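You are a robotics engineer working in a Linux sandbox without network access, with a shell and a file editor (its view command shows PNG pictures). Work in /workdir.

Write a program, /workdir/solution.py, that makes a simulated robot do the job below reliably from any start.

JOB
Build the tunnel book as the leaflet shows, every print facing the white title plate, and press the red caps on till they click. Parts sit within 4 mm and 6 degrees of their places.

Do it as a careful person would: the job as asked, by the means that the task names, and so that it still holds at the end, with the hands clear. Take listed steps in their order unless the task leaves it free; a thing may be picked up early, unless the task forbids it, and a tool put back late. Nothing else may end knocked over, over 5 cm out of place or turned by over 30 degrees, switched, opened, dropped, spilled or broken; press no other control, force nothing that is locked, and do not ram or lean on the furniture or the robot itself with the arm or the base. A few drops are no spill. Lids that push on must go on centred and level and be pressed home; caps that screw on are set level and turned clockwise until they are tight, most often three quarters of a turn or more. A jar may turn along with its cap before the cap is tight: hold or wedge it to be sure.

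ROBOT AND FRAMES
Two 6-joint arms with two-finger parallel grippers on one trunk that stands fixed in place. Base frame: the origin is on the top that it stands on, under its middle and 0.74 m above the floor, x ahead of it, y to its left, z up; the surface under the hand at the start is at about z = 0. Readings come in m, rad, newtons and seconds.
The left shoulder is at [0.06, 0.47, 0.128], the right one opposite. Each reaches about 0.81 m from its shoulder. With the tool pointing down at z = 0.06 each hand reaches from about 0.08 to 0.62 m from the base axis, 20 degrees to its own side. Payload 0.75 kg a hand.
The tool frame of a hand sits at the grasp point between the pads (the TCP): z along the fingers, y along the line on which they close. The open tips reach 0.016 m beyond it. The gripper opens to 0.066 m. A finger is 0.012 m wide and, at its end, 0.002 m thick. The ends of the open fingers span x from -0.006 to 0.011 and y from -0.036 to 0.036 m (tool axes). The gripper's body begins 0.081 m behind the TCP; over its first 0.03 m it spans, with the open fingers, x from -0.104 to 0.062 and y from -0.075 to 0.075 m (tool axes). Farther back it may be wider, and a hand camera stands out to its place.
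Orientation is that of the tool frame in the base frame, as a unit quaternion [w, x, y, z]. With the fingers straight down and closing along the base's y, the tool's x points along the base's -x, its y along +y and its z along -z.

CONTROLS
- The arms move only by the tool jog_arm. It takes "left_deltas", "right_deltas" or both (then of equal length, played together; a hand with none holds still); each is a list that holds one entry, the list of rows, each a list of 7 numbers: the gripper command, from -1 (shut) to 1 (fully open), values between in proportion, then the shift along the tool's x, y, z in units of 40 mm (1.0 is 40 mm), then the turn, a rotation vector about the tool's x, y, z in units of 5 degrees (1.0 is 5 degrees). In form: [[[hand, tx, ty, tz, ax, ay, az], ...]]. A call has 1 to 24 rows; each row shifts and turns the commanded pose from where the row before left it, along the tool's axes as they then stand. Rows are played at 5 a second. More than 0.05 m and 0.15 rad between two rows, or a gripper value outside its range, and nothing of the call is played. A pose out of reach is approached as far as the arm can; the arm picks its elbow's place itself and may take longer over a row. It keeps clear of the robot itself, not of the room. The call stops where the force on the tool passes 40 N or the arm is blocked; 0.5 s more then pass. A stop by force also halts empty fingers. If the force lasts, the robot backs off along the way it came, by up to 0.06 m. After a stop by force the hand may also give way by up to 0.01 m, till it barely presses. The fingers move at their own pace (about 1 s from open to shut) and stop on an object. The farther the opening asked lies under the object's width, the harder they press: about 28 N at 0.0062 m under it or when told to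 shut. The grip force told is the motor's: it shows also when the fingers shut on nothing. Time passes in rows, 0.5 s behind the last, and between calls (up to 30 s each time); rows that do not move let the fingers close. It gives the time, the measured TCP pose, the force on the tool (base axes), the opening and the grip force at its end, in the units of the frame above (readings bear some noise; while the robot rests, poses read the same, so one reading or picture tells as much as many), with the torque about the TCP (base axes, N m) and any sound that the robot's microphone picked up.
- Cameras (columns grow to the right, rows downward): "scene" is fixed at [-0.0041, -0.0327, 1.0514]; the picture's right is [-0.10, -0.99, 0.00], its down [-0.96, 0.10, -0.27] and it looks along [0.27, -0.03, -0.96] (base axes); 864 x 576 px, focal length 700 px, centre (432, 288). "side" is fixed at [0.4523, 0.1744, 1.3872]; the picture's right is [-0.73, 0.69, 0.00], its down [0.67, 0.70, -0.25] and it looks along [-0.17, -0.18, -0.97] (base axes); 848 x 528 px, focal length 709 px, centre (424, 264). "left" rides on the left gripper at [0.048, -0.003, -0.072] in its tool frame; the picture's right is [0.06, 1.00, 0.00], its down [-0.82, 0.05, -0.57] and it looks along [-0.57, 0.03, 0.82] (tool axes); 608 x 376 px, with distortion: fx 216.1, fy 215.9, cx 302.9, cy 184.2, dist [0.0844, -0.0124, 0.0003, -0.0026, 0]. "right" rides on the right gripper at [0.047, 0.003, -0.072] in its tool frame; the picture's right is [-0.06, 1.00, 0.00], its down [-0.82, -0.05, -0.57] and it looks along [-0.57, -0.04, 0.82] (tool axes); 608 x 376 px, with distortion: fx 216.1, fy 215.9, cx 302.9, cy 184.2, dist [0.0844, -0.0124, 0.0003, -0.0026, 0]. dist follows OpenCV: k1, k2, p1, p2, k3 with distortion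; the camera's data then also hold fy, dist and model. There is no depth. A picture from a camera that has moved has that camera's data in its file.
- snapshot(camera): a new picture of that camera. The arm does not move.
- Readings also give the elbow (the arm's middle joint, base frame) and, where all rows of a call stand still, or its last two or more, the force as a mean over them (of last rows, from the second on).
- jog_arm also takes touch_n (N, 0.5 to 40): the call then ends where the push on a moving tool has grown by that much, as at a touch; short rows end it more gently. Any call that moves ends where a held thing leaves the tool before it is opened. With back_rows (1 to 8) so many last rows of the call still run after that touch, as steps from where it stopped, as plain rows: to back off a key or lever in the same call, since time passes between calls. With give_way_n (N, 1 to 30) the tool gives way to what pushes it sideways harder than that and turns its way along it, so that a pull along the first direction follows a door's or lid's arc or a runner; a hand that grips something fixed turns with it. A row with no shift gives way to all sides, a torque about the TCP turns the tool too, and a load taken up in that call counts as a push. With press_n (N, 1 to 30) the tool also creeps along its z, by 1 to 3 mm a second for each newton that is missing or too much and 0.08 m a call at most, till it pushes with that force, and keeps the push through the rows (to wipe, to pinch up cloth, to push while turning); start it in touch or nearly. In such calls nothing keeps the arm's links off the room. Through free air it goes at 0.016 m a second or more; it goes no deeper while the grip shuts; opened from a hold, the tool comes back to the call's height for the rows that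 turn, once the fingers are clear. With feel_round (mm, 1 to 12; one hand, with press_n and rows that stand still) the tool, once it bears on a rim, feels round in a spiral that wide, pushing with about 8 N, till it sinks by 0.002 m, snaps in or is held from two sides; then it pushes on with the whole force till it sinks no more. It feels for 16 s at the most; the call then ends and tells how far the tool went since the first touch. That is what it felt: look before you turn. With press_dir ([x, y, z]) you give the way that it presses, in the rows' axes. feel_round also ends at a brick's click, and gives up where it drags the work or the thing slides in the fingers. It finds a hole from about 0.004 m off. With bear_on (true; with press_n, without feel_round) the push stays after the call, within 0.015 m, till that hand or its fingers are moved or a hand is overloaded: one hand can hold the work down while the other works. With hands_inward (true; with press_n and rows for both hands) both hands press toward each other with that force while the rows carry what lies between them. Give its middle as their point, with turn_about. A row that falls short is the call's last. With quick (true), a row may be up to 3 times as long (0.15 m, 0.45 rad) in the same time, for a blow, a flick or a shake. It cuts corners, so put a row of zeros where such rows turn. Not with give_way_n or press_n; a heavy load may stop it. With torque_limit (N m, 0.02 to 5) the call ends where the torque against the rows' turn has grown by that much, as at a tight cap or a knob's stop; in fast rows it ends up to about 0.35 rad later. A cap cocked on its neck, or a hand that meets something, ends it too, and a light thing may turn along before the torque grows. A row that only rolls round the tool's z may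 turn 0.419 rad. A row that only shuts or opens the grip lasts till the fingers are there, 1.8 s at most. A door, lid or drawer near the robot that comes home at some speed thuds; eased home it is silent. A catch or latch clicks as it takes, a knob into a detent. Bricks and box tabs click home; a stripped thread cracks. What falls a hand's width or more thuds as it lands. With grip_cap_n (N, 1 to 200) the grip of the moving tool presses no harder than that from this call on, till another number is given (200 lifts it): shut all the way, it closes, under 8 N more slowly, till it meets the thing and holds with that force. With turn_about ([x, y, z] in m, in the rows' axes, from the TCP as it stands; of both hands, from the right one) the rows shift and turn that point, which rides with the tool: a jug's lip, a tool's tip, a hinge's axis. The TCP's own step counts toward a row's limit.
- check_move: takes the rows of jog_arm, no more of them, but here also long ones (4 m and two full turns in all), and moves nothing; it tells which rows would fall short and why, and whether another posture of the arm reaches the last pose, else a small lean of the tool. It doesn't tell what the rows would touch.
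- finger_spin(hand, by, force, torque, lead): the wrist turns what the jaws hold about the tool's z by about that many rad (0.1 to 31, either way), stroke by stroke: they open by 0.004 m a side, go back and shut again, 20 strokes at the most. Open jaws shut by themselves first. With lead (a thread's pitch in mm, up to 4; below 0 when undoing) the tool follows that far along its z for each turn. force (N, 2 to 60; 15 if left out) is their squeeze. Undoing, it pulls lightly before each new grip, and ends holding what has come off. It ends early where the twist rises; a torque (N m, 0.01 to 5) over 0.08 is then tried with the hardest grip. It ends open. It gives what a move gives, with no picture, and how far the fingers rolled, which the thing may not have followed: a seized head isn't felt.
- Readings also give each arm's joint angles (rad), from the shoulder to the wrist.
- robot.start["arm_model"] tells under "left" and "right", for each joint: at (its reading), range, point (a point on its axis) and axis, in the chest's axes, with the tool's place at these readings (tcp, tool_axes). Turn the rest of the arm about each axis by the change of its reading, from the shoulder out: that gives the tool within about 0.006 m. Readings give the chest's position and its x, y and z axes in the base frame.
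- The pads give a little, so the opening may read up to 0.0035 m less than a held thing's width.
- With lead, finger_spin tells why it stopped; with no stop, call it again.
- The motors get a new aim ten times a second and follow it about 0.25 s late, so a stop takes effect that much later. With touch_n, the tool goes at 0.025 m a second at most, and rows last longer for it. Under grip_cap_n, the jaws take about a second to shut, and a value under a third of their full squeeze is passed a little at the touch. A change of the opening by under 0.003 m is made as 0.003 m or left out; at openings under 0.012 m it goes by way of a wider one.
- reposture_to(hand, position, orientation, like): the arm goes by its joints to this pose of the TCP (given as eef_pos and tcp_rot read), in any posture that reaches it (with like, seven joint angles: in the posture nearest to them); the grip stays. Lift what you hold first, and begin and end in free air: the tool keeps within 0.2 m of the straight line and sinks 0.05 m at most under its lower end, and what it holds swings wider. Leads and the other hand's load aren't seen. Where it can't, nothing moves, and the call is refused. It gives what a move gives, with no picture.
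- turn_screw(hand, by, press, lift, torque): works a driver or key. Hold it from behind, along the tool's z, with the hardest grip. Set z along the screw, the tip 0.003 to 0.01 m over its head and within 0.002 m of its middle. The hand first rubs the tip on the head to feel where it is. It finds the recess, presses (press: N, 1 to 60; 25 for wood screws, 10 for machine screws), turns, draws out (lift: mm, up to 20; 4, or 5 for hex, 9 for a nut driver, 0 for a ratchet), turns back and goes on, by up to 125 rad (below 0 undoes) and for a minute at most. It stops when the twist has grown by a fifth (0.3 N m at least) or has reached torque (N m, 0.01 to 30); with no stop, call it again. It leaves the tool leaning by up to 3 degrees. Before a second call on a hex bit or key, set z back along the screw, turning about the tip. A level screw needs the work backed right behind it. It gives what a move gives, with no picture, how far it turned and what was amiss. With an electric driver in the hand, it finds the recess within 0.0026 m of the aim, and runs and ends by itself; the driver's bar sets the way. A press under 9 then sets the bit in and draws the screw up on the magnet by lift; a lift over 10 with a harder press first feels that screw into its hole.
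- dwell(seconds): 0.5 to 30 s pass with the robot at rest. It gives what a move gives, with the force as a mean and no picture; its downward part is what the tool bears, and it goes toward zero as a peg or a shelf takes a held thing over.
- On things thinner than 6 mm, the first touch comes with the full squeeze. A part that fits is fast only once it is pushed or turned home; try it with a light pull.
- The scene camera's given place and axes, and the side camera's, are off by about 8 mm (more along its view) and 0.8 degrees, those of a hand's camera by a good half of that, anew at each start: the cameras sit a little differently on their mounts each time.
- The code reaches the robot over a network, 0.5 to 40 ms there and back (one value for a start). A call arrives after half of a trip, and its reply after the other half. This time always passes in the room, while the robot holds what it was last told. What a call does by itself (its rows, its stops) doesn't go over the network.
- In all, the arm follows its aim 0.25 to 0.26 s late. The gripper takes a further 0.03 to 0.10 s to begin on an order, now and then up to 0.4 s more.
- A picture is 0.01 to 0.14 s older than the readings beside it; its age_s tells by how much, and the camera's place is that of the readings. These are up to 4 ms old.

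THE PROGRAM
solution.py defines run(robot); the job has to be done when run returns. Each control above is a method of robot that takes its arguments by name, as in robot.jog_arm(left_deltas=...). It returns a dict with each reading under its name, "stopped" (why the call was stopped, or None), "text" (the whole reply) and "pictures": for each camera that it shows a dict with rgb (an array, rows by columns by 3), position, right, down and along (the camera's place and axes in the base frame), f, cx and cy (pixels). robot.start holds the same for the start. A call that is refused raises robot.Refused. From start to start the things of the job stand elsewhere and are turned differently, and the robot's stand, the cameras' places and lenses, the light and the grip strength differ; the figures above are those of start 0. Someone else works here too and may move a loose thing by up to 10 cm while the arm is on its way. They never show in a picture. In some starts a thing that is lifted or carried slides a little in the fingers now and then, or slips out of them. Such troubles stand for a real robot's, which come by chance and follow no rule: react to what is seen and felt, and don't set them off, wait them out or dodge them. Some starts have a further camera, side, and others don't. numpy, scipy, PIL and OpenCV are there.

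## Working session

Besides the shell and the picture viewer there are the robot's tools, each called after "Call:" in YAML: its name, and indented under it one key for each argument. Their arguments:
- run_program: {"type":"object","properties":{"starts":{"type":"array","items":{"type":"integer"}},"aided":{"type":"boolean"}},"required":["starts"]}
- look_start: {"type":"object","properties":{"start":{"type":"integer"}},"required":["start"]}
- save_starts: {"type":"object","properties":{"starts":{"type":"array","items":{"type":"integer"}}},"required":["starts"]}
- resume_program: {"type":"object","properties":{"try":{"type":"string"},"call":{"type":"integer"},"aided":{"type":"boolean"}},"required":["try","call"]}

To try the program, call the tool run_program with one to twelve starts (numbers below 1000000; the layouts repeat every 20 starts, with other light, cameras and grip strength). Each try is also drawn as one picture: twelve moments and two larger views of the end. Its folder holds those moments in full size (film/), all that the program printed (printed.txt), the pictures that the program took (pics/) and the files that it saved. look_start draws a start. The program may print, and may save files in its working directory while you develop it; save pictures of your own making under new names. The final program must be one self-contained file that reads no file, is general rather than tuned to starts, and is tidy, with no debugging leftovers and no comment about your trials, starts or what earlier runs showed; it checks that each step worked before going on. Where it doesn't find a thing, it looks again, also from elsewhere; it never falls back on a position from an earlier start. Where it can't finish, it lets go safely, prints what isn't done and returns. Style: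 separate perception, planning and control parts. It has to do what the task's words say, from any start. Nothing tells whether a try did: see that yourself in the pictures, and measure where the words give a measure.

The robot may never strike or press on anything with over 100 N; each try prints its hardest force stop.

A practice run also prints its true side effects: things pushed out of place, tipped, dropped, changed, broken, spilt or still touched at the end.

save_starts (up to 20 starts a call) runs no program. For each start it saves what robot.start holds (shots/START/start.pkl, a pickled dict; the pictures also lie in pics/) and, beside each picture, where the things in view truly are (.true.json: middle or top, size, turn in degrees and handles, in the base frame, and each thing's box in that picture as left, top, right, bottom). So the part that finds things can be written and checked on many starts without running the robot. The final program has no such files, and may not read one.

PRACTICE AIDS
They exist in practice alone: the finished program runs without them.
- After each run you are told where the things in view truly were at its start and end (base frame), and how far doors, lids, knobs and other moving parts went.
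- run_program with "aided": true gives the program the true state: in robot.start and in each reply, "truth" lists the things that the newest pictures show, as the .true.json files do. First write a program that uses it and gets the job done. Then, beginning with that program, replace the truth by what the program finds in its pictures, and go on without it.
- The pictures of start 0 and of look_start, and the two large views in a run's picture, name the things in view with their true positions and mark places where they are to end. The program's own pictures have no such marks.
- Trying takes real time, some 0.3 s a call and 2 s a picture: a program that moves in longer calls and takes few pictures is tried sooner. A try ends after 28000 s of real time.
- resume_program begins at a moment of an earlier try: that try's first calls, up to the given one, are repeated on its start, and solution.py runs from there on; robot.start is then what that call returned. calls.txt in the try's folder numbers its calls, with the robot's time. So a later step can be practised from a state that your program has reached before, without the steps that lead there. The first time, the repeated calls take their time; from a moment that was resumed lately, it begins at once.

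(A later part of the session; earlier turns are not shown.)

View /workdir/runs/049_start103/film.png

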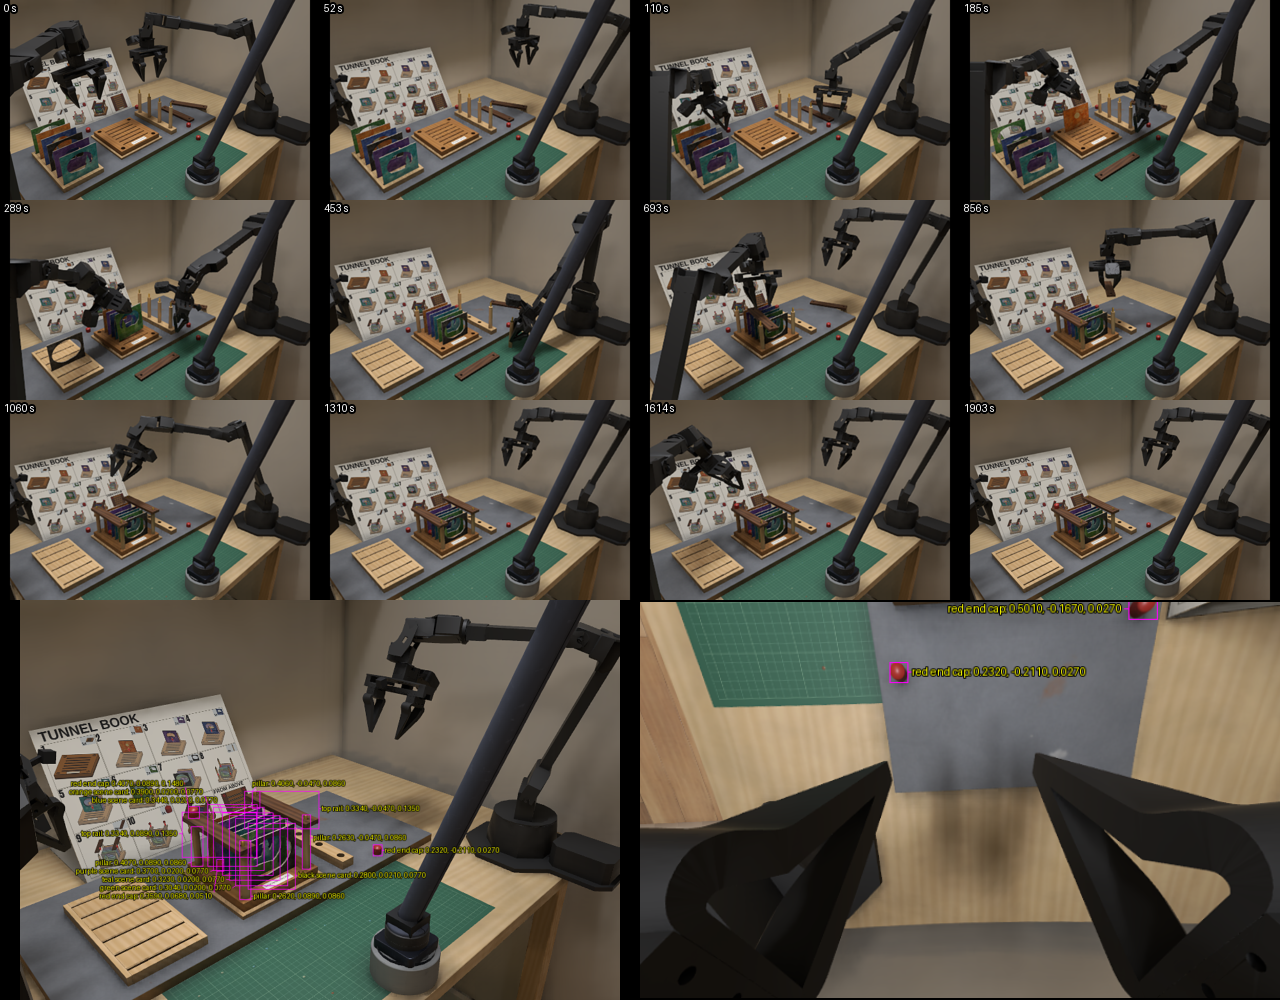

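```bash
cd /workdir && cat src/d_plan.py
```

```text
# ======================================================================================
# Planning: the hand's shape, what stands in its way, and paths between poses
# ======================================================================================

OPEN, NEARLY_SHUT, TIP = 0.066, 0.003, 0.016
HAND_BLOCKS = [((-0.030, -0.075, -0.105), (0.030, 0.075, -0.075)), ((-0.030, -0.030, -0.230), (0.030, 0.030, -0.105)),
               ((0.030, -0.014, -0.095), (0.062, 0.014, -0.062)), ((-0.108, -0.024, -0.137), (-0.030, 0.024, -0.096))]
FINGER_SECTIONS = [(TIP, -0.006, 0.006, 0.002), (-0.05, -0.007, 0.028, 0.020), (-0.075, -0.008, 0.020, 0.025)]
LINK_RADIUS = 0.035
LEAFLET = moved(Pose((0.21, 0, 0), turn(0.5 * Y)), box_between((0, -0.22, 0), (0.15, 0.22, 0.33)))
WALLS = [((-1.0, -0.7, 0), (1.0, -0.6, 1.5)), ((0.37, -1.0, 0), (0.5, 1.0, 1.5))]
TRUNK = [((-0.052, -0.052, 0), (0.052, 0.052, 0.05)), ((-0.05, -0.042, 0), (0.042, 0.042, 0.11)),
         ((-0.15, -0.03, 0), (0.03, 0.03, 1.1)), ((-0.02, 0.40, 0), (0.13, 0.54, 0.2)), ((-0.02, -0.54, 0), (0.13, -0.40, 0.2))]


def lattice(low, high, spacing):
    """Points on the faces of a block."""
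    axes = [np.linspace(a, b, int(np.ceil((b - a) / spacing)) + 1) for a, b in zip(low, high)]
    points = np.stack(np.meshgrid(*axes, indexing="ij"), -1).reshape(-1, 3)
    return points[((points == low) | (points == high)).any(1)]


def finger_points():
    """Points on the finger of the +y side, when shut; its sections give z, both ends in x, and the thickness."""
    depths, *sizes = np.array(FINGER_SECTIONS[::-1]).T
    sections = [(z, *(np.interp(z, depths, size) for size in sizes)) for z in np.arange(TIP, depths[0], -0.006)]
    return np.array([(x, y, z) for z, back, front, thickness in sections
                     for x in np.linspace(back, front, 5) for y in (0, thickness)])


FINGER, HAND = finger_points(), np.concatenate([lattice(*block, 0.013) for block in HAND_BLOCKS])


def fingers(opening):
    return [(FINGER + Y * opening / 2) * (1, side, 1) for side in (-1, 1)]


def hand_points(opening):
    return np.concatenate(fingers(opening) + [HAND])


def link_boxes(calibration, q):
    """The upper arm and the forearm."""
    joints = calibration.kit().inverse()(calibration.chain.frames(q)[1][[1, 2, 4]])
    boxes = []
    for a, b in zip(joints, joints[1:]):
        along = unit(b - a)
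        across = unit(np.cross(Z, along))
        half = np.array([np.linalg.norm(b - a) / 2, 0, 0]) + LINK_RADIUS
        boxes.append(Box(Pose((a + b) / 2, np.c_[along, across, np.cross(along, across)]), half))
    return boxes


def arm_boxes(calibration, q):
    blocks = HAND_BLOCKS + [((-0.028, -0.055, -0.075), (0.028, 0.055, TIP))]
    return link_boxes(calibration, q) + [moved(calibration.tool(q), box_between(*block)) for block in blocks]


def gap(points, boxes, limit=0.05):
    """The least distance from any of the points to any of the boxes, up to a limit."""
    least = limit
    for pose, half in boxes:
        beyond = np.abs((points - pose.p) @ pose.R) - half
        farthest = np.maximum(np.maximum(beyond[:, 0], beyond[:, 1]), beyond[:, 2])
        near = farthest < least
        if near.any():
            least = min(least, (np.linalg.norm(np.maximum(beyond[near], 0), axis=1) + np.minimum(farthest[near], 0)).min())
    return least


def joint_line(q0, q1, pace=0.08):
    count = int(np.abs((q1 - q0) / (1, 1, 1, 1.6, 1.6, 1.6)).max() / pace) + 1
    return [q0 + (q1 - q0) * k / count for k in range(1, count + 1)]


def tool_line(calibration, q, goal, pace=0.025):
    """Joint angles along a straight move of the tool, or None."""
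    start = calibration.tool(q)
    step = start.step_to(goal)
    count = int(max(np.linalg.norm(step[:3]), 0.25 * np.linalg.norm(step[3:])) / pace) + 1
    path = []
    for k in range(1, count + 1):
        before, q = q, calibration.solve(start.nudged(step * k / count), q)
        if q is None or np.abs(q - before).max() > 1:
            return None
        path.append(q)
    return path


class Part:
    """A piece of the kit, and where it was last seen."""

    def __init__(self, kind, pose, name=None):
        self.kind, self.pose, self.name = kind, pose, name or kind
        self.built = self.snapped = self.pressed = False

    def box(self):
        return moved(self.pose, box_between(*BLOCKS[self.kind]))

    def middle(self):
        return self.box().pose.p

    def points(self):
        return lattice(*BLOCKS[self.kind], 0.01)


class World:
    """What stands where, as boxes in the kit frame, and in which poses the arms have failed at the step in hand."""

    def __init__(self, arms):
        self.arms = arms
        self.setbacks, self.losses = [], []
        self.parts = [Part("card", Pose((x, RACK_Y, FLOOR_Z))) for x in RACK_X]
        self.parts += [Part("pillar", Pose((x, HOLDER_Y, FLOOR_Z))) for x in np.roll(HOLDER_X, -1)]

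    def other(self, arm):
        return self.arms[arm is self.arms[0]]

    def nearest_arm(self, place):
        return self.arms[int(place[1] < 0)]

    def caution(self, arm, tool):
        """A factor that is less than 1 for a tool pose like those that have failed."""
        steps = [tool.step_to(failed) / np.repeat((0.03, 0.5), 3) for each, failed in self.setbacks if each is arm]
        return np.prod([1 - 0.35 * np.exp(-step @ step) for step in steps])

    def lose(self, part):
        """Forget a part, but for the place near which it has to be sought."""
        self.parts.remove(part)
        self.losses.append(part.middle())

    def of_kind(self, kind, built):
        return [part for part in self.parts if part.kind == kind and part.built == built]

    def seats(self, kind):
        """The free seats for pillars, rails or caps, the left ones first."""
        if kind == "rail":
            seats = [Pose((0, y, RAIL_Z)) for _, y in HOLES[::2]]
        else:
            seats = [Pose((*hole, CAP_Z if kind == "cap" else SEAT_Z)) for hole in HOLES]
        taken = [part.pose.p for part in self.of_kind(kind, True)]
        return [seat for seat in seats if all(np.linalg.norm(seat.p - p) > 0.02 for p in taken)]

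    def is_seated(self, part):
        """Whether a part has come to rest in a free seat."""
        square = part.pose.R[2, 2] > 0.995 and (part.kind != "rail" or abs(part.pose.R[1, 0]) < 0.04)
        return bool(square) and any(np.abs(part.pose.p - seat.p).max() < 0.0035 for seat in self.seats(part.kind))

    def standing(self, arm, *without):
        """The fixtures, the walls, the trunk and the parts that no hand holds."""
        absent = without + tuple(arm.load for arm in self.arms)
        tops = [box_between((*low[:2], high[2] - 0.0002), high) for low, high in (BASE, HOLDER, RACK)]
        return ([box_between(*block) for block in (FENCE, BASE, HOLDER, RACK, *WALLS)] + tops + [LEAFLET]
                + [moved(arm.calibration.kit().inverse(), box_between(*block)) for block in TRUNK]
                + [part.box() for part in self.parts if part not in absent])

    def around(self, arm, *without):
        """All that may be in the way of an arm or its camera, but for board and table."""
        other = self.other(arm)
        return self.standing(arm, *without) + arm_boxes(other.calibration, other.q)

    def empty(self, kind, places):
        """Those slots (x) or holes (x, y) of the base in which no part stands."""
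        taken = [part.pose.p for part in self.of_kind(kind, True)]
        return [place for place in places if all(np.abs(p[:np.size(place)] - place).max() > 0.01 for p in taken)]


SUNK_FLOORS = [moved(Pose(-0.004 * Z), box) for box in FLOORS]
FINISHED_BOOK = box_between((-0.086, -0.084, 0), (0.086, 0.084, CAP_Z + CAP_HEIGHT))


class Room:
    """The free room of one arm with what it carries, among a set of obstacles."""

    LINK = lattice((-1, -1, -1), (1, 1, 1), 0.7)

    def __init__(self, calibration, points, obstacles):
        self.calibration, self.points, self.obstacles = calibration, points, obstacles + FLOORS

    def clearances(self, q):
        """How far hand, load and forearm are from each obstacle."""
        forearm = link_boxes(self.calibration, q)[1]
        points = np.r_[self.calibration.tool(q)(self.points), forearm.pose(self.LINK * forearm.half)]
        return np.array([gap(points, [box], 0.025) for box in self.obstacles])

    def clearance(self, q):
        return self.clearances(q).min()

    def free(self, path, least):
        """Whether all postures of a path keep their distances."""
        return all((self.clearances(q) >= least).all() for q in path)

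    def open_between(self, a, b, least):
        return self.free(joint_line(a, b, 0.035), least)

    def raised(self, q, lift):
        """A path up by so much, drawn in towards the shoulder if the arm's reach needs it."""
        tool = self.calibration.tool(q)
        inward = unit((self.calibration.kit().inverse()(self.calibration.chain.points[0]) - tool.p) * (1, 1, 0))
        for back in (0, 0.4, 0.8):
            path = tool_line(self.calibration, q, tool.shifted(lift * (Z + back * inward))) if lift else [q]
            if path:
                return path
        return None

    def over_the_top(self, start, goal, least):
        """The lowest way up, across and down, as three legs; or None."""
        heights = [self.calibration.tool(q).p[2] for q in (start, goal)]
        for level in (0, 0.08, 0.13, 0.18, 0.215, 0.25, 0.29, 0.34):
            up, down = (self.raised(q, max(0, level - height)) for q, height in zip((start, goal), heights))
            if not (up and down and self.free(up + down, np.minimum(least, 0.6 * max(least.min(), 0.003)))):
                continue
            aloft = np.minimum(self.clearances(up[-1]), self.clearances(down[-1])) - 0.002
            if (aloft > np.where(least > 0, 0.01 if level else 0.018, least - 0.002)).all():
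                if self.open_between(up[-1], down[-1], np.minimum(0.02, aloft)):
                    return [up, joint_line(up[-1], down[-1]), down[-2::-1] + [goal]]
        return None

    def detour(self, start, goal, least):
        """A way by random postures, grown from both ends until they meet; or None."""
        chance = np.random.default_rng(0)
        trees = [[[start]], [[goal]]]
        for count in range(800):
            tree, far = trees[count % 2], trees[1 - count % 2]
            route = tree[chance.integers(len(tree))]
            q = route[-1] + chance.normal(size=6) * chance.choice((0.05, 0.15, 0.3))
            tool = self.calibration.tool(q)
            if not (self.calibration.chain.allows(q) and tool.p[2] < 0.4 and tool.R[2, 2] < -0.5
                    and self.free([q], least + 0.003) and self.open_between(route[-1], q, least)):
                continue
            tree.append(route + [q])
            nearest = min(far, key=lambda other: np.abs(other[-1] - q).sum())
            if self.open_between(q, nearest[-1], least):
                stops = (tree[-1] + nearest[::-1])[::1 - 2 * (count % 2)]
                legs = []
                while len(stops) > 1:
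                    k = max(k for k in range(1, len(stops)) if k == 1 or self.open_between(stops[0], stops[k], least))
                    legs.append(joint_line(stops[0], stops[k], 0.04))
                    stops = stops[k:]
                return legs
        return None

    def path(self, start, goal):
        """Joint angles from one posture to another, with a halt at each corner; or None.

        The way may come close only to those obstacles that are close at one of its ends.
        """
        least = np.minimum(0.013, np.minimum(self.clearances(start), self.clearances(goal))) - 0.001
        legs = (self.over_the_top(start, goal, least) or self.detour(start, goal, least)
                or self.detour(start, goal, np.minimum(least, 0.004)))
        return legs and [q for leg in legs for q in leg + leg[-1:] * (len(leg) > 1)]


def upward(tool):
    """The way up that keeps each finger in its own plane."""
    return unit(Z - tool.R[2, 1] * tool.R[:, 1])


def ease(arm, tool, opening, obstacles, rise=0.04):
    """How comfortably an arm holds its tool at a pose and rises from it: 1 at best, 0 where it can't."""
    upright = (-tool.R[2, 2] - 0.5) / 0.2
    if upright < 0.1:
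        return 0.0
    q = arm.calibration.solve(tool)
    top = q if q is None else arm.calibration.solve(tool.shifted(rise * Z), q)
    if top is None or abs(top[5] - q[5]) > 1:
        return 0.0
    tips = tool(np.concatenate(fingers(opening)))
    if gap(tips, FLOORS) < 0.0005:
        return 0.0
    tips = np.concatenate([tips + lift * rise * upward(tool) for lift in (0, 0.5, 1)])
    body = Room(arm.calibration, HAND, obstacles)
    return max(0.0, min(1.0, gap(tips, obstacles + SUNK_FLOORS) / 0.0055, min(body.clearance(q), body.clearance(top)) / 0.016,
                        upright, (top[2] - 0.2) / 0.35, (3.1 - abs(q[5])) / 0.25, min(map(arm.chain.leeway, (q, top))) / 0.2))


def viewpoints(arm, part, azimuths, obstacles):
    """Tool poses from which the camera looks down on a part, above the fingers in its picture; the best first."""
    found, target, everything = [], part.middle(), obstacles + [part.box()]
    distance = 0.12 if part.kind == "cap" else 0.14 + 0.06 * abs(part.pose.R[2, 0]) * (part.kind == "rail")
    for farther, lean in [(farther, lean) for farther in (0, 0.04, 0.09) for lean in (10, 25, 40)]:
        for azimuth in azimuths:
            axes = leaning(azimuth, lean)
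            sight = axes @ arm.calibration.mount.R @ unit((0, -0.47, 1))
            eye = target - (distance + farther) * sight
            tool = Pose(eye - axes @ arm.calibration.mount.p, axes)
            if not hidden(eye, target[None], obstacles)[0] and (part.kind != "pillar" or abs(sight @ part.pose.R[:, 2]) < 0.96):
                if ease(arm, tool, OPEN, everything, 0) > 0.9 and gap(tool(hand_points(OPEN)), everything + FLOORS) > 0.012:
                    roll = abs(arm.calibration.solve(tool)[5] - arm.q[5])
                    askew = abs(heading(azimuth) @ part.pose.R[:, 0]) * (part.kind == "rail")
                    found.append((25 * farther + lean / 15 + 0.2 * roll + 3 * askew, tool))
        if len(found) > 3:
            break
    return [tool for _, tool in sorted(found, key=lambda option: option[0])]


def fingertip(arm, point, obstacles, way=np.zeros(3), pushed=()):
    """The easiest pose in which the nearly shut fingers end at a point and can push something along a way; with its ease."""
    options = []
    for lean in (0, 15, 30):
        for axes in (leaning(azimuth, lean) for azimuth in range(0, 360, 20)):
            tool = Pose(point - axes @ (0.004 * -np.sign(lean), 0, TIP), axes)
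            value = ease(arm, tool, NEARLY_SHUT, obstacles + list(pushed), 0.025)
            for share in (0.35, 0.7, 1) if pushed else ():
                value = value and min(value, ease(arm, tool.shifted(share * way), NEARLY_SHUT, obstacles, 0.025))
            roll = abs(arm.calibration.solve(tool)[5] - arm.q[5]) if value else 0
            options.append((min(value, 0.7) - 0.01 * lean - 0.02 * roll, value, tool))
    return max(options, key=lambda option: option[0])[1:]


def hovers(arm, point, axes, offset):
    """Poses of the load from which a point shows beside it, at about an offset in its axes.

    For each distance there is a choice of poses, in which the hand leans ever farther out to reach.
    """
    across = unit(np.cross(point - arm.shoulder, Z))
    leans = [turn(across * angle) @ axes for angle in np.radians((0, 12, 24))]
    return [[Pose(point - leaned @ (np.array(offset) * (farther, farther, 1)), leaned) for leaned in leans]
            for farther in (1.0, 1.25, 0.85)]


# --------------------------------------------------------------------------------------
# Grasps, and transfers of the loose parts
# --------------------------------------------------------------------------------------

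WIDTHS = {"card": 2 * CARD_HALF[0], "pillar": 2 * PILLAR_RADIUS, "rail": 2 * RAIL_HALF[1], "cap": 2 * CAP_RADIUS}
OPENINGS = {"card": 0.020, "pillar": 0.032, "rail": 0.044, "cap": 0.030}
RISES = {"card": 0.04, "pillar": 0.10, "rail": 0.04, "cap": 0.04}
SPINS = {kind: [Pose(R=turn(Z * angle)) for angle in np.radians(np.arange(0, 360, pace))]
         for kind, pace in (("pillar", 15), ("rail", 180), ("cap", 20))}
Transfer = namedtuple("Transfer", "ease arm part grasp source place")


def tip_grasp(lean, along=0.0, spare=0.002):
    """The tool's pose on a low part that it holds by its fingertips, which end just above the part's bottom."""
    axes = leaning(0, lean)
    height = spare + 0.004 * abs(axes[2, 2]) + 0.006 * abs(axes[2, 0]) if abs(lean) < 45 else 0.008
    return Pose((along, 0, height) - axes[:, 2] * (TIP - 0.004), axes)


def stem_grasp(lean, depth):
    """The tool's pose low on a pillar, whose axis passes so far beyond the TCP; the camera sees the foot from the side."""
    axes = leaning(0, -lean)
    return Pose(0.038 * Z - depth * axes[:, 2], axes)


def drag_direction(arm, place, tilt, obstacles):
    """The way in which to tilt and drag a pillar at its hole: as nearly round the shoulder as there is room for."""
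    radial = unit((place.p - arm.shoulder) * (1, 1, 0))
    points = arm.shape()
    points = points[(place @ arm.held.inverse())(points)[:, 2] > place.p[2] + 0.02]

    def room(angle):
        tilted = Pose((*place.p[:2], BASE_Z), turn(np.cross(Z, turn(Z * angle) @ radial) * tilt) @ place.R)
        tool = tilted @ arm.held.inverse()
        q = arm.calibration.solve(tool, arm.q)
        return -1 if q is None else min(0.006, Room(arm.calibration, points, obstacles).clearance(q)) - 0.003 * abs(np.cos(angle))

    return turn(Z * max(np.radians((90, -90, 65, -65, 115, -115)), key=room)) @ radial


FITTING_GRASPS = {"pillar": [stem_grasp(35, 0.006)], "rail": [tip_grasp(lean) for lean in (0, 15, 30)],
                  "cap": [tip_grasp(lean, spare=0.003) for lean in (0, 15, 25, 35)]}
CARRYING_GRASPS = {"pillar": FITTING_GRASPS["pillar"] + [stem_grasp(lean, 0.014) for lean in (45, -45, 90)],
                   "rail": [tip_grasp(lean, along, spare) for along in (0, 0.025, -0.025, 0.05, -0.05, 0.07, -0.07)
                            for spare in (0.002, 0.004) for lean in (0, 15, 30, -15, 45, -30, -45)],
                   "cap": [tip_grasp(lean) for lean in (0, 20, 35, -20, 50, -50, 60, 140, -140, 90, 70, 110, 180)]}


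class Mover:
    """Works out how a loose part gets to its seat: at once, or by way of another place."""

    GOOD, FAIR = 0.85, 0.3

    def __init__(self, world, part):
        self.world, self.part, self.kind = world, part, part.kind
        self.known = {}

    def best(self, arm, grasp, poses, extra=()):
        """The easiest of some poses of the part for a grasp, with its ease."""
        key = (arm.side, id(grasp), len(extra), np.array([np.c_[pose.R, pose.p] for pose in poses]).tobytes())
            bearers = self.world.of_kind("pillar", True) + self.world.of_kind("rail", True) if poses[0].p[2] > RAIL_Z + 0.004 else []
            obstacles = self.world.standing(arm, self.part, *bearers) + list(extra)
            level = [pose for pose in poses if self.kind == "rail" or abs(pose.R[2, 1]) < 0.1]
            eases = [ease(arm, pose @ grasp, OPENINGS[self.kind], obstacles, RISES[self.kind])
                     * self.world.caution(arm, pose @ grasp) for pose in level]
            rolls = [abs(arm.calibration.solve(pose @ grasp)[5]) if value else 0 for pose, value in zip(level, eases)]
            slants = [abs(np.sin(2 * np.arccos(np.clip(pose.R[2, 2], -1, 1)))) for pose in level]
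            choice = np.argmax(eases - 0.01 * np.array(rolls) - 0.3 * np.array(slants)) if level else None
            self.known[key] = (eases[choice], level[choice]) if level else (0.0, None)

    def transfer(self, grasps, source, places, extra=(), arms=None):
        """The first good transfer by either arm from a pose to one of the places, else the best that is fair."""
        fair = []
        for grasp in grasps:
            for arm in sorted(arms or self.world.arms, key=lambda arm: np.linalg.norm(arm.shoulder - places[0].p)):
                taking, spun = self.best(arm, grasp, [source @ spin for spin in SPINS[self.kind]], extra)
                if taking >= self.FAIR:
                    giving, place = self.best(arm, grasp, places)
                    fair.append(Transfer(min(taking, giving), arm, self.part, grasp, spun, place))
                    if fair[-1].ease >= self.GOOD:
                        return fair[-1]
        return max((transfer for transfer in fair if transfer.ease >= self.FAIR), key=lambda t: t.ease, default=None)

    def direct(self, source, seat, extra=()):
        """A transfer to a seat, by the steadier hand there: that of the seat's own side."""
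        if source.R[2, 2] < 0.998:
            return None
        places = [seat @ spin for spin in SPINS[self.kind]]
        return self.transfer(FITTING_GRASPS[self.kind], source, places, extra, [self.world.nearest_arm(seat.p)])

    def spots(self):
        """Free places for the part: on the table in front of the board, else on the board's right end or on the rack."""
        arm = self.world.arms[0]
        obstacles, middle = self.world.standing(arm, self.part) + FLOORS, arm.calibration.kit().inverse().p[1]
        if self.kind == "rail":
            spots = [Pose((x, middle + y, 0), turn(Z * np.pi / 2)) for y in (0.03, 0.06, 0, 0.09, -0.04, -0.08, -0.15, 0.16)
                     for x in (-0.185, -0.2, -0.175)]
        else:
            spots = [Pose((x, middle + y, 0)) for y in (-0.13, -0.17, 0.15, 0.19, 0.11, -0.09, -0.05, 0.05, 0, -0.21)
                     for x in (-0.185, -0.225)]
        spots += [Pose((-0.03, y, level_under((0, y)))) for y in (-0.21, 0.2, -0.25, 0.25, -0.3, -0.34)]

        def free(spot):
            higher = [box for box in obstacles if box.pose.p[2] + np.abs(box.pose.R[2]) @ box.half > spot.p[2] + 0.001]
            return gap(spot(self.part.points()), higher) > 0.017

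        return list(filter(free, spots))

    def settings(self, rest):
        """Poses in which to let go of the part so that it comes to rest as given."""
        tilts = np.radians((0, 10, -10, 18, -18) if self.kind == "cap" else (0,))
        return [(rest @ spin @ Pose(R=turn(Y * tilt))).shifted(Z * (0.0005 + 0.01 * abs(tilt)))
                for tilt in tilts for spin in SPINS[self.kind]]

    def deposit(self, arm, preferred):
        """A pose in which an arm can put down the part as it sits in its hand: a preferred one, or on any spot."""
        grasp, choices = arm.held.inverse(), [[pose] for pose in preferred]
        choices += [self.settings(spot) for spot in self.spots()]
        if self.kind == "cap":
            choices += [self.settings(resting(self.kind, spot.p, heading(azimuth))) for spot in self.spots()[:3]
                        for azimuth in range(0, 360, 45)]
        tips = grasp(np.concatenate(fingers(OPENINGS[self.kind])))

        def raised(pose):
            return pose.shifted(Z * np.clip(level_under(pose.p) + 0.0015 - pose(tips)[:, 2].min(), 0, 0.008))

        options = (self.best(arm, grasp, list(map(raised, poses))) for poses in choices)
        return next((pose for value, pose in options if value >= 0.5 * self.FAIR), None)

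    def relay(self, seat):
        """A transfer that brings the part nearer to a pose from which it can be fitted; or None."""
        grasps, source = CARRYING_GRASPS[self.kind], self.part.pose
        spots = [spot for spot in self.spots() if np.linalg.norm(spot.p - source.p) > 0.01 or source.R[2, 2] < 0.9]
        for least in (self.GOOD, self.FAIR):
            for spot in spots:
                there = self.transfer(grasps, source, self.settings(spot))
                onward = there and self.direct(spot, seat)
                if onward and onward.ease >= least:
                    return there
        if source.R[2, 2] > 0.9 or self.kind == "rail":
            return next(filter(None, (self.transfer(grasps, source, self.settings(spot)) for spot in spots)), None)
        for spot in spots:
            for azimuth in range(0, 360, 45):
                lying = resting(self.kind, spot.p, heading(azimuth))
                there = self.transfer(grasps, source, self.settings(lying))
                onward = there and self.transfer(grasps, lying, self.settings(spot))
                if onward and onward.ease >= self.GOOD:
                    return there
        return None

    def strokes(self):
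        """Starts and ways for fingertips that push the part, with where its points would get; a slanting way swings it round."""
        points, axis = self.part.pose(self.part.points()), self.part.pose.R[:, 0 if self.kind == "rail" else 2]
        azimuths = np.degrees(np.arctan2(axis[1], axis[0])) + np.arange(0, 360, 30 if self.kind == "cap" else 90)
        for level in (high[2] + 0.003 for _, high in (TABLE, BOARD, FENCE, HOLDER, BASE)):
            touched = points[np.abs(points[:, 2] - level - 0.009) < 0.007]
            for ahead in map(heading, azimuths if len(touched) else ()):
                depths = points @ ahead - (touched @ ahead).min()
                start = np.r_[touched.mean(0)[:2], level] + ((touched @ ahead).min() - touched.mean(0) @ ahead - 0.011) * ahead
                swings = [(0.06, 0), (0.022, 0.02), (0.022, -0.02)] if depths.max() > 0.05 else []
                for forward, aside in [(0.03, 0), (0.015, 0)] + swings:
                    sideways = aside * np.cross(Z, ahead)
                    shifts = forward * ahead + np.outer(1 - depths / depths.max(), sideways)
                    yield start, (forward * ahead + sideways) * (1 + 0.007 / forward), [points + share * shifts for share in (0, 0.5, 1)]

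    def push(self):
        """How an arm can push the part to where it has more room: the arm, the tool's first pose and its way; or None."""
        middle, options = self.part.middle(), []
        walls = self.world.standing(self.world.arms[0], self.part) + FLOORS[1:] * int(middle[2] < FLOOR_Z)
        front = unit((np.array([-0.2, 0, 0]) - middle) * (1, 0.3, 0))
        for start, way, stages in self.strokes():
            before, midway, after = (np.minimum(gaps(points, walls), 0.025) for points in stages)
            tried = sum(np.linalg.norm(tool(Z * TIP) - start) < 0.015 for _, tool in self.world.setbacks)
            if min(midway.min(), after.min()) > min(before.min(), 0) - 0.004:
                options.append((after.mean() + 0.05 * way @ front - 0.1 * start[2] - 0.01 * tried, start, way))
        for _, start, way in sorted(options, key=lambda option: -option[0]):
            for arm in sorted(self.world.arms, key=lambda arm: np.linalg.norm(arm.shoulder - start)):
                obstacles = self.world.standing(arm, self.part)
                if gap(np.linspace(start, start + way, 12), obstacles + FLOORS) > 0.002:
                    value, tool = fingertip(arm, start, obstacles, way, [self.part.box()])
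                    if value > 0.5 * self.FAIR:
                        return arm, tool, way
        return None
```

```bash
cd /workdir && cat src/a_head.py src/e_control.py
```

```text
"""Builds the tunnel book: six cards, four pillars, two rails and four caps.

All work is done in the kit frame: its origin lies on the table under the middle of the
slotted base, x points from the title plate to the back, y to the left and z up. Each arm
calibrates its joints and its hand camera against the kit and is steered in that frame.

Parts: geometry, perception, planning, control, and the job itself.
"""
import re
from collections import namedtuple
from copy import copy
from functools import partial

import cv2
import numpy as np
from scipy.optimize import linear_sum_assignment
from scipy.spatial.transform import Rotation

# ======================================================================================
# Geometry: the kit's dimensions (m), rigid transforms and the arm's chain
# ======================================================================================

TABLE = ((-1.0, -1.0, -0.1), (1.0, 1.0, 0.0))
BOARD = ((-0.130, -0.380, 0.0), (0.190, 0.380, 0.018))
FENCE = ((-0.095, -0.093, 0.018), (0.095, 0.093, 0.0255))
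BASE = ((-0.086, -0.084, 0.018), (0.086, 0.084, 0.042))
HOLDER = ((-0.100, -0.165, 0.018), (0.120, -0.135, 0.036))
RACK = ((-0.105, 0.166, 0.018), (0.125, 0.294, 0.034))
PLATE = ((-0.081, -0.030), (-0.065, 0.030))
FLOOR_Z, SEAT_Z, BASE_Z = BOARD[1][2], 0.024, BASE[1][2]
SLOT_X = 0.055 - 0.022 * np.arange(6)
SLOT_HALF, SLOT_CHAMFER = (0.002, 0.0556), 0.0014
HOLES = [(0.072, 0.068), (-0.072, 0.068), (0.072, -0.068), (-0.072, -0.068)]
HOLE_RADIUS = 0.00705
RACK_X, RACK_Y = -0.09 + 0.04 * np.arange(6), 0.230
HOLDER_X, HOLDER_Y = -0.08 + 0.06 * np.arange(4), -0.150

CARD_HALF, CARD_HEIGHT = (0.0015, 0.055), 0.105
PILLAR_RADIUS, PILLAR_HEIGHT, PIN_RADIUS, PIN_TIP_RADIUS, PIN_TOP = 0.007, 0.106, 0.003, 0.0018, 0.123
RAIL_HALF, RAIL_HEIGHT, RAIL_HOLE_X, RAIL_HOLE_RADIUS = (0.086, 0.0158), 0.009, 0.072, 0.0037
CAP_RADIUS, CAP_WALL, CAP_HEIGHT, CAP_BORE = 0.0089, 0.0112, 0.017, 0.0033
RAIL_Z = SEAT_Z + PILLAR_HEIGHT
CAP_Z = RAIL_Z + RAIL_HEIGHT

# Each part's own frame has its origin under its middle, and its axes as they lie in the finished book.
BLOCKS = {"card": ((-CARD_HALF[0], -CARD_HALF[1], 0), (*CARD_HALF, CARD_HEIGHT)),
          "pillar": ((-PILLAR_RADIUS, -PILLAR_RADIUS, 0), (PILLAR_RADIUS, PILLAR_RADIUS, PIN_TOP)),
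          "rail": ((-RAIL_HALF[0], -RAIL_HALF[1], 0), (*RAIL_HALF, RAIL_HEIGHT)),
          "cap": ((-CAP_RADIUS, -CAP_RADIUS, 0), (CAP_RADIUS, CAP_RADIUS, CAP_HEIGHT))}

# The cards in the leaflet's order, from the back slot to the title plate; colours are relative to the board's grey.
PRINTS = {"orange": (1.70, 0.94, 0.38), "purple": (0.70, 0.47, 0.84), "blue": (0.60, 0.73, 1.20),
          "teal": (0.45, 0.88, 0.80), "green": (0.65, 0.95, 0.50), "black": (0.45, 0.40, 0.34)}

X, Y, Z = np.eye(3)


def unit(v):
    v = np.asarray(v, float)
    return v / np.maximum(np.linalg.norm(v, axis=-1, keepdims=True), 1e-12)


def turn(vector):
    """Rotation matrix of a rotation vector."""
    return cv2.Rodrigues(np.asarray(vector, float))[0]


def turn_vector(matrix):
    sine = np.array([matrix[2, 1] - matrix[1, 2], matrix[0, 2] - matrix[2, 0], matrix[1, 0] - matrix[0, 1]]) / 2
    cosine = (np.trace(matrix) - 1) / 2
    if cosine < -0.99:
        return Rotation.from_matrix(matrix).as_rotvec()
    return sine / np.sinc(np.arctan2(np.sqrt(sine @ sine), cosine) / np.pi)


def nearest_rotation(matrix):
    u, _, vt = np.linalg.svd(matrix)
    return u @ vt


class Pose:
    """A rigid transform."""

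    def __init__(self, p=(0, 0, 0), R=np.eye(3)):
        self.p, self.R = np.array(p, float), np.array(R, float)

    def __matmul__(self, other):
        return Pose(self.p + self.R @ other.p, self.R @ other.R)

    def __call__(self, points):
        return np.asarray(points, float) @ self.R.T + self.p

    def inverse(self):
        return Pose(-self.R.T @ self.p, self.R.T)

    def shifted(self, shift):
        return Pose(self.p + shift, self.R)

    def nudged(self, step):
        """Shifted by step[:3] and turned about its own origin by step[3:], in outer axes."""
        return Pose(self.p + step[:3], turn(step[3:]) @ self.R)

    def step_to(self, other):
        return np.r_[other.p - self.p, turn_vector(other.R @ self.R.T)]


def leaning(azimuth, lean):
    """Tool axes with the fingers leaning towards an azimuth, the camera on that side (degrees)."""
    return turn(Z * np.radians(azimuth)) @ turn(-Y * np.radians(lean)) @ np.diag([1.0, -1.0, -1.0])


def heading(azimuth):
    return np.array([np.cos(np.radians(azimuth)), np.sin(np.radians(azimuth)), 0.0])


def level_under(points):
    """The height of the table, the board or a fixture under points."""
    points = np.asarray(points, float)[..., :2]
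    return np.max([high[2] * ((points > low[:2]) & (points < high[:2])).all(-1) for low, high in (BOARD, BASE, HOLDER, RACK)], 0)


class Chain:
    """The arm as its motors tell it, in the robot's base frame."""

    USED = [0, 1, 3, 4, 5, 6]

    def __init__(self, start, side):
        model = start["arm_model"][side]
        chest = Pose(start["chest position"], nearest_rotation(np.array(start["chest axes"]).T))
        self.zero = np.array(model["at"])[self.USED]
        self.low, self.high = np.array(model["range"])[self.USED].T
        self.points = chest(np.array(model["point"])[self.USED])
        self.axes = unit(np.array(model["axis"])[self.USED] @ chest.R.T)
        self.tool = chest @ Pose(model["tcp"], nearest_rotation(np.array(model["tool_axes"]).T))

    def frames(self, q):
        """The tool's pose, and a point and the axis of each joint."""
        R, t = np.eye(3), np.zeros(3)
        points, axes = np.empty((6, 3)), np.empty((6, 3))
        for j in range(6):
            points[j], axes[j] = R @ self.points[j] + t, R @ self.axes[j]
            R = R @ turn(self.axes[j] * (q[j] - self.zero[j]))
            t = points[j] - R @ self.points[j]
        return Pose(t, R) @ self.tool, points, axes

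    def pose(self, q):
        return self.frames(q)[0]

    def jacobian(self, q):
        tool, points, axes = self.frames(q)
        return tool, np.vstack([np.cross(axes, tool.p - points).T, axes.T])

    def usual_posture(self, target):
        """A first guess for a target: elbow up and wrist bent down."""
        q = np.array([self.zero[0], 0.2, 1.3, 0.0, 1.2, 0.0])
        now, wanted = (point - self.points[0] for point in (self.points[4], target((0, 0, -0.2))))
        q[0] += np.arctan2(np.cross(now, wanted) @ self.axes[0], now[:2] @ wanted[:2])
        roll = self.pose(q).R.T @ target.R
        q[5] = np.arctan2(roll[1, 0] - roll[0, 1], roll[0, 0] + roll[1, 1]) * np.sign(self.axes[5] @ self.tool.R[:, 2])
        return q

    def leeway(self, q):
        """How far a posture is from a straight wrist and from the ends of all joints but the roll."""
        return min(np.minimum(q - self.low, self.high - q)[:5].min() - 0.04, q[4] - 0.15)

    def allows(self, q):
        """Whether a posture keeps away from the joints' ends, a straight wrist and a stretched elbow."""
        return self.leeway(q) > 0 and self.low[5] + 0.04 < q[5] < self.high[5] - 0.04 and q[2] > 0.3

    def solve(self, target, seed):
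        """Joint angles near the seed that reach the target, or None."""
        q = np.array(seed, float)
        for _ in range(25):
            tool, jacobian = self.jacobian(q)
            miss = tool.step_to(target)
            if np.abs(miss).max() < 1e-6:
                q[5] = (q[5] + np.pi) % (2 * np.pi) - np.pi
                return q
            step = jacobian.T @ np.linalg.solve(jacobian @ jacobian.T + 1e-5 * np.eye(6), miss)
            q += step * min(1.0, 0.35 / np.abs(step).max())
        return None


# ======================================================================================
# Control: one arm, steered by its joints through the friction of its motors
# ======================================================================================

class Trouble(Exception):
    """A step didn't go as it should."""


class Arm:
    """Moves one arm to true poses in the kit frame, works its gripper and takes its pictures."""

    ROW_SHIFT, ROW_TURN, MAX_ROWS = 0.04, np.radians(5), 24
    STIFFNESS = np.array([120.0, 125.0, 190.0, 12.0, 25.0, 15.0])
    PAD_GIVE = 0.0013

    def __init__(self, robot, side):
        self.robot, self.side = robot, side
        self.chain = Chain(robot.start, side)
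        self.load = self.held = self.work = None
        self.read(robot.start)
        picture = robot.start["pictures"].get(side) or robot.snapshot(camera=side)["pictures"][side]
        axes = np.array([picture["right"], picture["down"], picture["along"]]).T
        mount = self.chain.pose(self.q).inverse() @ Pose(picture["position"], nearest_rotation(axes))
        self.calibration = Calibration(self.chain, mount)
        self.aim = self.q.copy()
        self.offset = np.zeros(6)
        self.grip = 1.0

    def read(self, reply):
        """Take in the readings; the tool's place sharpens the rounded joint angles."""
        q = np.array(reply[self.side + "_joint angles"])[Chain.USED]
        tool, jacobian = self.chain.jacobian(q)
        rows = jacobian[:3]
        miss = np.array(reply[self.side + "_eef_pos"]) - tool.p
        self.q = q + rows.T @ np.linalg.solve(rows @ rows.T + 0.03 * np.eye(3), miss)
        self.opening = reply[self.side + "_opening"]
        self.force = np.array(reply[self.side + "_ft_force"])
        for sound in re.findall("snap|click|pop", "".join(re.findall("heard: .*", reply["text"]))) if self.work else ():
            self.work.snapped = sound != "pop"

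    @property
    def tool(self):
        return self.calibration.tool(self.q)

    @property
    def shoulder(self):
        return self.calibration.kit().inverse()(self.chain.points[0])

    def shape(self):
        """Points on the hand and on what it carries, in the tool's frame."""
        points = hand_points(self.opening)
        return np.r_[points, self.held(self.load.points())] if self.load else points

    def holds(self, kind):
        return max(0.0005, WIDTHS[kind] - 0.0038) < self.opening < WIDTHS[kind] + 0.002

    def check_load(self):
        if not self.holds(self.load.kind):
            raise Trouble(f"a {self.load.kind} slipped out")

    def leverage(self, q):
        """The lever (m) with which the weights of wrist and hand bear on the shoulder."""
        tool, points, axes = self.chain.frames(q)
        return np.cross(points[4] + tool((0, 0, -0.11)) - 2 * points[1], -Z) @ axes[1]

    def droop(self, q):
        """How far the joints come to rest from their aims, friction aside."""
        return self.offset + 1e-3 * np.array([0, 31 * self.leverage(q) - 5.5, 7, -2, 0, 0])

    def friction(self, q):
        """How far the joints trail their aims."""
        return 1e-3 * np.array([2.6, 5.5 + 15 * self.leverage(q), 8.2, 2.6, 4.1, 3.0])

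    def synchronise(self):
        """Give the motors a known aim that holds the arm where it stands."""
        like = np.zeros(7)
        like[Chain.USED] = self.aim = self.q - self.droop(self.q)
        here = self.chain.pose(self.aim)
        x, y, z, w = Rotation.from_matrix(here.R).as_quat()
        try:
            self.read(self.robot.reposture_to(hand=self.side, position=here.p.tolist(), orientation=[w, x, y, z],
                                              like=like.tolist()))
        except self.robot.Refused as refusal:
            dbg('refused', refusal)
            return

    def jog(self, rows):
        """Play some rows; tells why they fell short, if they did."""
        try:
            reply = self.robot.jog_arm(**{self.side + "_deltas": [rows]})
        except self.robot.Refused as reason:
            return f"refused ({reason})"
        self.read(reply)
        return reply["stopped"] or ("out of reach" if "out of reach" in reply["text"] else None)

    def play(self, aims):
        """Send the motors through these joint aims, one row each."""
        rows, last = [], self.chain.pose(self.aim)
        for aim in aims:
            step = last.step_to(self.chain.pose(aim))
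            pieces = int(max(np.linalg.norm(step[:3]) / 0.048, np.linalg.norm(step[3:]) / 0.145)) + 1
            for _ in range(pieces):
                shift, twist = step[:3] @ last.R / pieces, step[3:] @ last.R / pieces
                rows.append([self.grip, *(shift / self.ROW_SHIFT).tolist(), *(twist / self.ROW_TURN).tolist()])
                last = last.nudged(step / pieces)
        for first in range(0, len(rows), self.MAX_ROWS):
            fault = self.jog(rows[first:first + self.MAX_ROWS])
            if fault:
                self.synchronise()
                raise Trouble(f"the {self.side} arm stopped: {fault}")
        self.aim = np.array(aims[-1])

    def aims_along(self, path):
        """The motors' aims that take the joints along a path, each led by its friction."""
        if not path or any(q is None for q in path):
            raise Trouble(f"the {self.side} arm has no way there")
        aims, reached, heading = [], self.q.copy(), np.zeros(6)
        for q in path:
            moving = np.abs(q - reached) > 1e-3
            heading[moving] = np.sign(q - reached)[moving]
            reached[moving] = q[moving]
            aims.append(q - self.droop(q) + heading * self.friction(q))
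        return aims

    def follow(self, path, free=True):
        """Drive the joints along a path. In free air, learn from the miss."""
        aims = self.aims_along(path)
        self.play(aims + aims[-1:] * (len(path) > 1))
        if free:
            self.offset += 0.5 * np.clip(self.q - path[-1], -0.015, 0.015)

    def slide(self, goal, pace=0.025, free=True):
        self.follow(tool_line(self.calibration, self.q, goal, pace), free)

    def guide(self, poses):
        """Lead the held part through these poses, in touch with the work."""
        self.follow([self.calibration.solve(pose @ self.held.inverse(), self.q) for pose in poses], False)

    def settle(self, goal, points, tolerance, tries=6):
        """Bring these points of the tool to where they are at the goal, within a tolerance along each axis."""
        for count in range(tries):
            if (np.abs(self.tool(points) - goal(points)) < tolerance).all():
                break
            self.follow([self.calibration.solve(goal, self.q)])
        dbg('    settled', count, ((self.tool(points) - goal(points)) * 1e3).ravel())

    def work_in(self, goal, tolerance):
        """Settle the tool against a resistance, and then take back the extra push that this needed."""
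        offset = self.offset.copy()
        self.settle(goal, [np.zeros(3)], tolerance, 3)
        self.offset = offset
        self.follow([self.calibration.solve(goal, self.q)], False)

    def turn_for(self, joint, point, shift):
        """The turn of a single joint that moves a point of the tool along a shift by its length."""
        nudge = np.eye(6)[joint] * 1e-3
        return nudge * (shift @ shift) / (shift @ (self.calibration.tool(self.q + nudge)(point) - self.tool(point)))

    def swing(self, point, shift):
        """Drag a point of the tool sideways by the shoulder's turn alone, so that it keeps its height."""
        sweep = self.turn_for(0, point, shift)
        self.play([self.aim + sweep * share + np.sign(sweep) * self.friction(self.q) for share in (0.25, 0.5, 0.75, 1)])

    def start_down(self, point, sweep=0.0):
        """Take up the shoulder's friction for a way down and a sweep; gives its turn for a millimetre of the way down."""
        down = self.turn_for(1, point, -0.001 * Z)
        ways = np.sign(down + sweep)
        aim = np.where(ways, self.q - self.droop(self.q) + ways * self.friction(self.q), self.aim)
        self.play([aim + down * k for k in (2, 4, 6)])
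        return down

    def touch_down(self, point, level):
        """Lower a point of the tool by the shoulder alone until it bears on a level; tells whether it does.

        A halt well above the level may be friction, so it has to last longer to count.
        """
        down, heights = self.start_down(point), [np.inf] * 5 + [self.tool(point)[2]]
        while heights[-1] > level - 0.008 and len(heights) < 25:
            if heights[-3 if heights[-1] < level + 0.0015 else -6] - heights[-1] < 0.001:
                return True
            self.play([self.aim + 1.5 * down])
            heights.append(self.tool(point)[2])
            dbg('    down', self.tool(point) * 1e3)
        return False

    def tap(self, point, level, shift):
        """Tap a point of the tool on a surface, step by step along a shift, until it sinks in; tells whether it did.

        Only the shoulder's two joints move, so that the friction of the others doesn't scatter the taps.
        The load gives a little in the fingers at each tap, so a small gain in depth counts only if it's sudden.
        """
        sweep = self.turn_for(0, point, shift)
        down = self.start_down(point, sweep)
        low = self.aim + down * (1000 * (self.tool(point)[2] - level) + 5)
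        high, depths = low - 11 * down - 2 * np.sign(down) * self.friction(self.q), [np.inf]
        for share in np.arange(0, 1.01, 0.0008 / np.linalg.norm(shift)):
            self.play([aim + sweep * share for aim in (high, high, low - 6 * down, low - 3 * down, low)][2 * (share == 0):])
            dbg('    tap', self.tool(point) * 1e3)
            depths.append(level - self.tool(point)[2])
            if depths[-1] > np.clip(depths[-2] + 0.0012, 0.0028, 0.0038):
                return True
        self.play([high + sweep] * 2)
        return False

    def press(self, part, touching):
        """Push the fingertips down on a part ever harder by the shoulder, with the other joints held, until it snaps home.

        They don't halt at the first touch, so that they follow a part that gives at once.
        """
        path = tool_line(self.calibration, self.q, touching, 0.002)
        lead, q, trim, least, self.work = self.aims_along(path), path[-1], np.zeros(6), 12.5 * part.snapped, part
        tool, jacobian = self.chain.jacobian(q)
        levers = -jacobian.T @ np.r_[Z, np.cross(tool.R[:, 2] * TIP, Z)]
        resting = q - self.droop(q) + np.clip(20 * levers, -1, 1) * self.friction(q)
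        for force in np.arange(5, 33, 2.5):
            self.play(lead + [resting + levers * push / self.STIFFNESS + trim for push in (force - 1.5, force)])
            lead = []
            dbg('  push', force, (self.tool.p - self.calibration.tool(q).p) * 1e3, self.force, part.snapped)
            part.pressed = part.snapped and force >= least
            if part.pressed or np.linalg.norm(self.force) > 35 or self.tool.p[2] < self.calibration.tool(q).p[2] - 0.008:
                break
            trim += 0.6 * (q - self.q) * (1, 0, 1, 1, 1, 1)
        self.play([self.aim + (self.q - self.droop(self.q) - self.aim) * share for share in (0.5, 1, 1)])

    def set_opening(self, width):
        grip = float(np.clip(2 * width / OPEN - 1, -1, 1))
        if grip != self.grip:
            self.grip = grip
            self.play([self.aim])

    def look(self):
        picture = self.robot.snapshot(camera=self.side)["pictures"][self.side]
        view = View(picture, self.calibration.camera(self.q))
        self.blank_fingers(view)
        return view

    def blank_fingers(self, view):
        sections = self.tool(np.reshape(fingers(self.opening + self.PAD_GIVE * bool(self.load)), (2, -1, 10, 3)))
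        view.blank_out([finger[k:k + 2].reshape(-1, 3) for finger in sections for k in range(11)], 2)
```

```bash
cd /workdir && cat dev/j.sh && dev/j.sh None && tail -5 solution.py && grep -n "truth" solution.py | head
```

```text
#!/bin/bash
# usage: j.sh [STOP] [checkpoint]
cd /workdir; RESUME=$2 dev/build.sh src/a_head.py src/b_vision.py src/c_parts.py src/d_plan.py src/e_control.py src/f_job.py
echo "STOP = ${1:-None}" >> solution.py
        dbg(traceback.format_exc()); print("EXC")
    finally:
        r.save(); open('dbg.txt', 'w').write('\n'.join(_LOG) + '\n'); pickle.dump(_VIEWS, open('views.pkl', 'wb'))
RESUME = None
STOP = None
```

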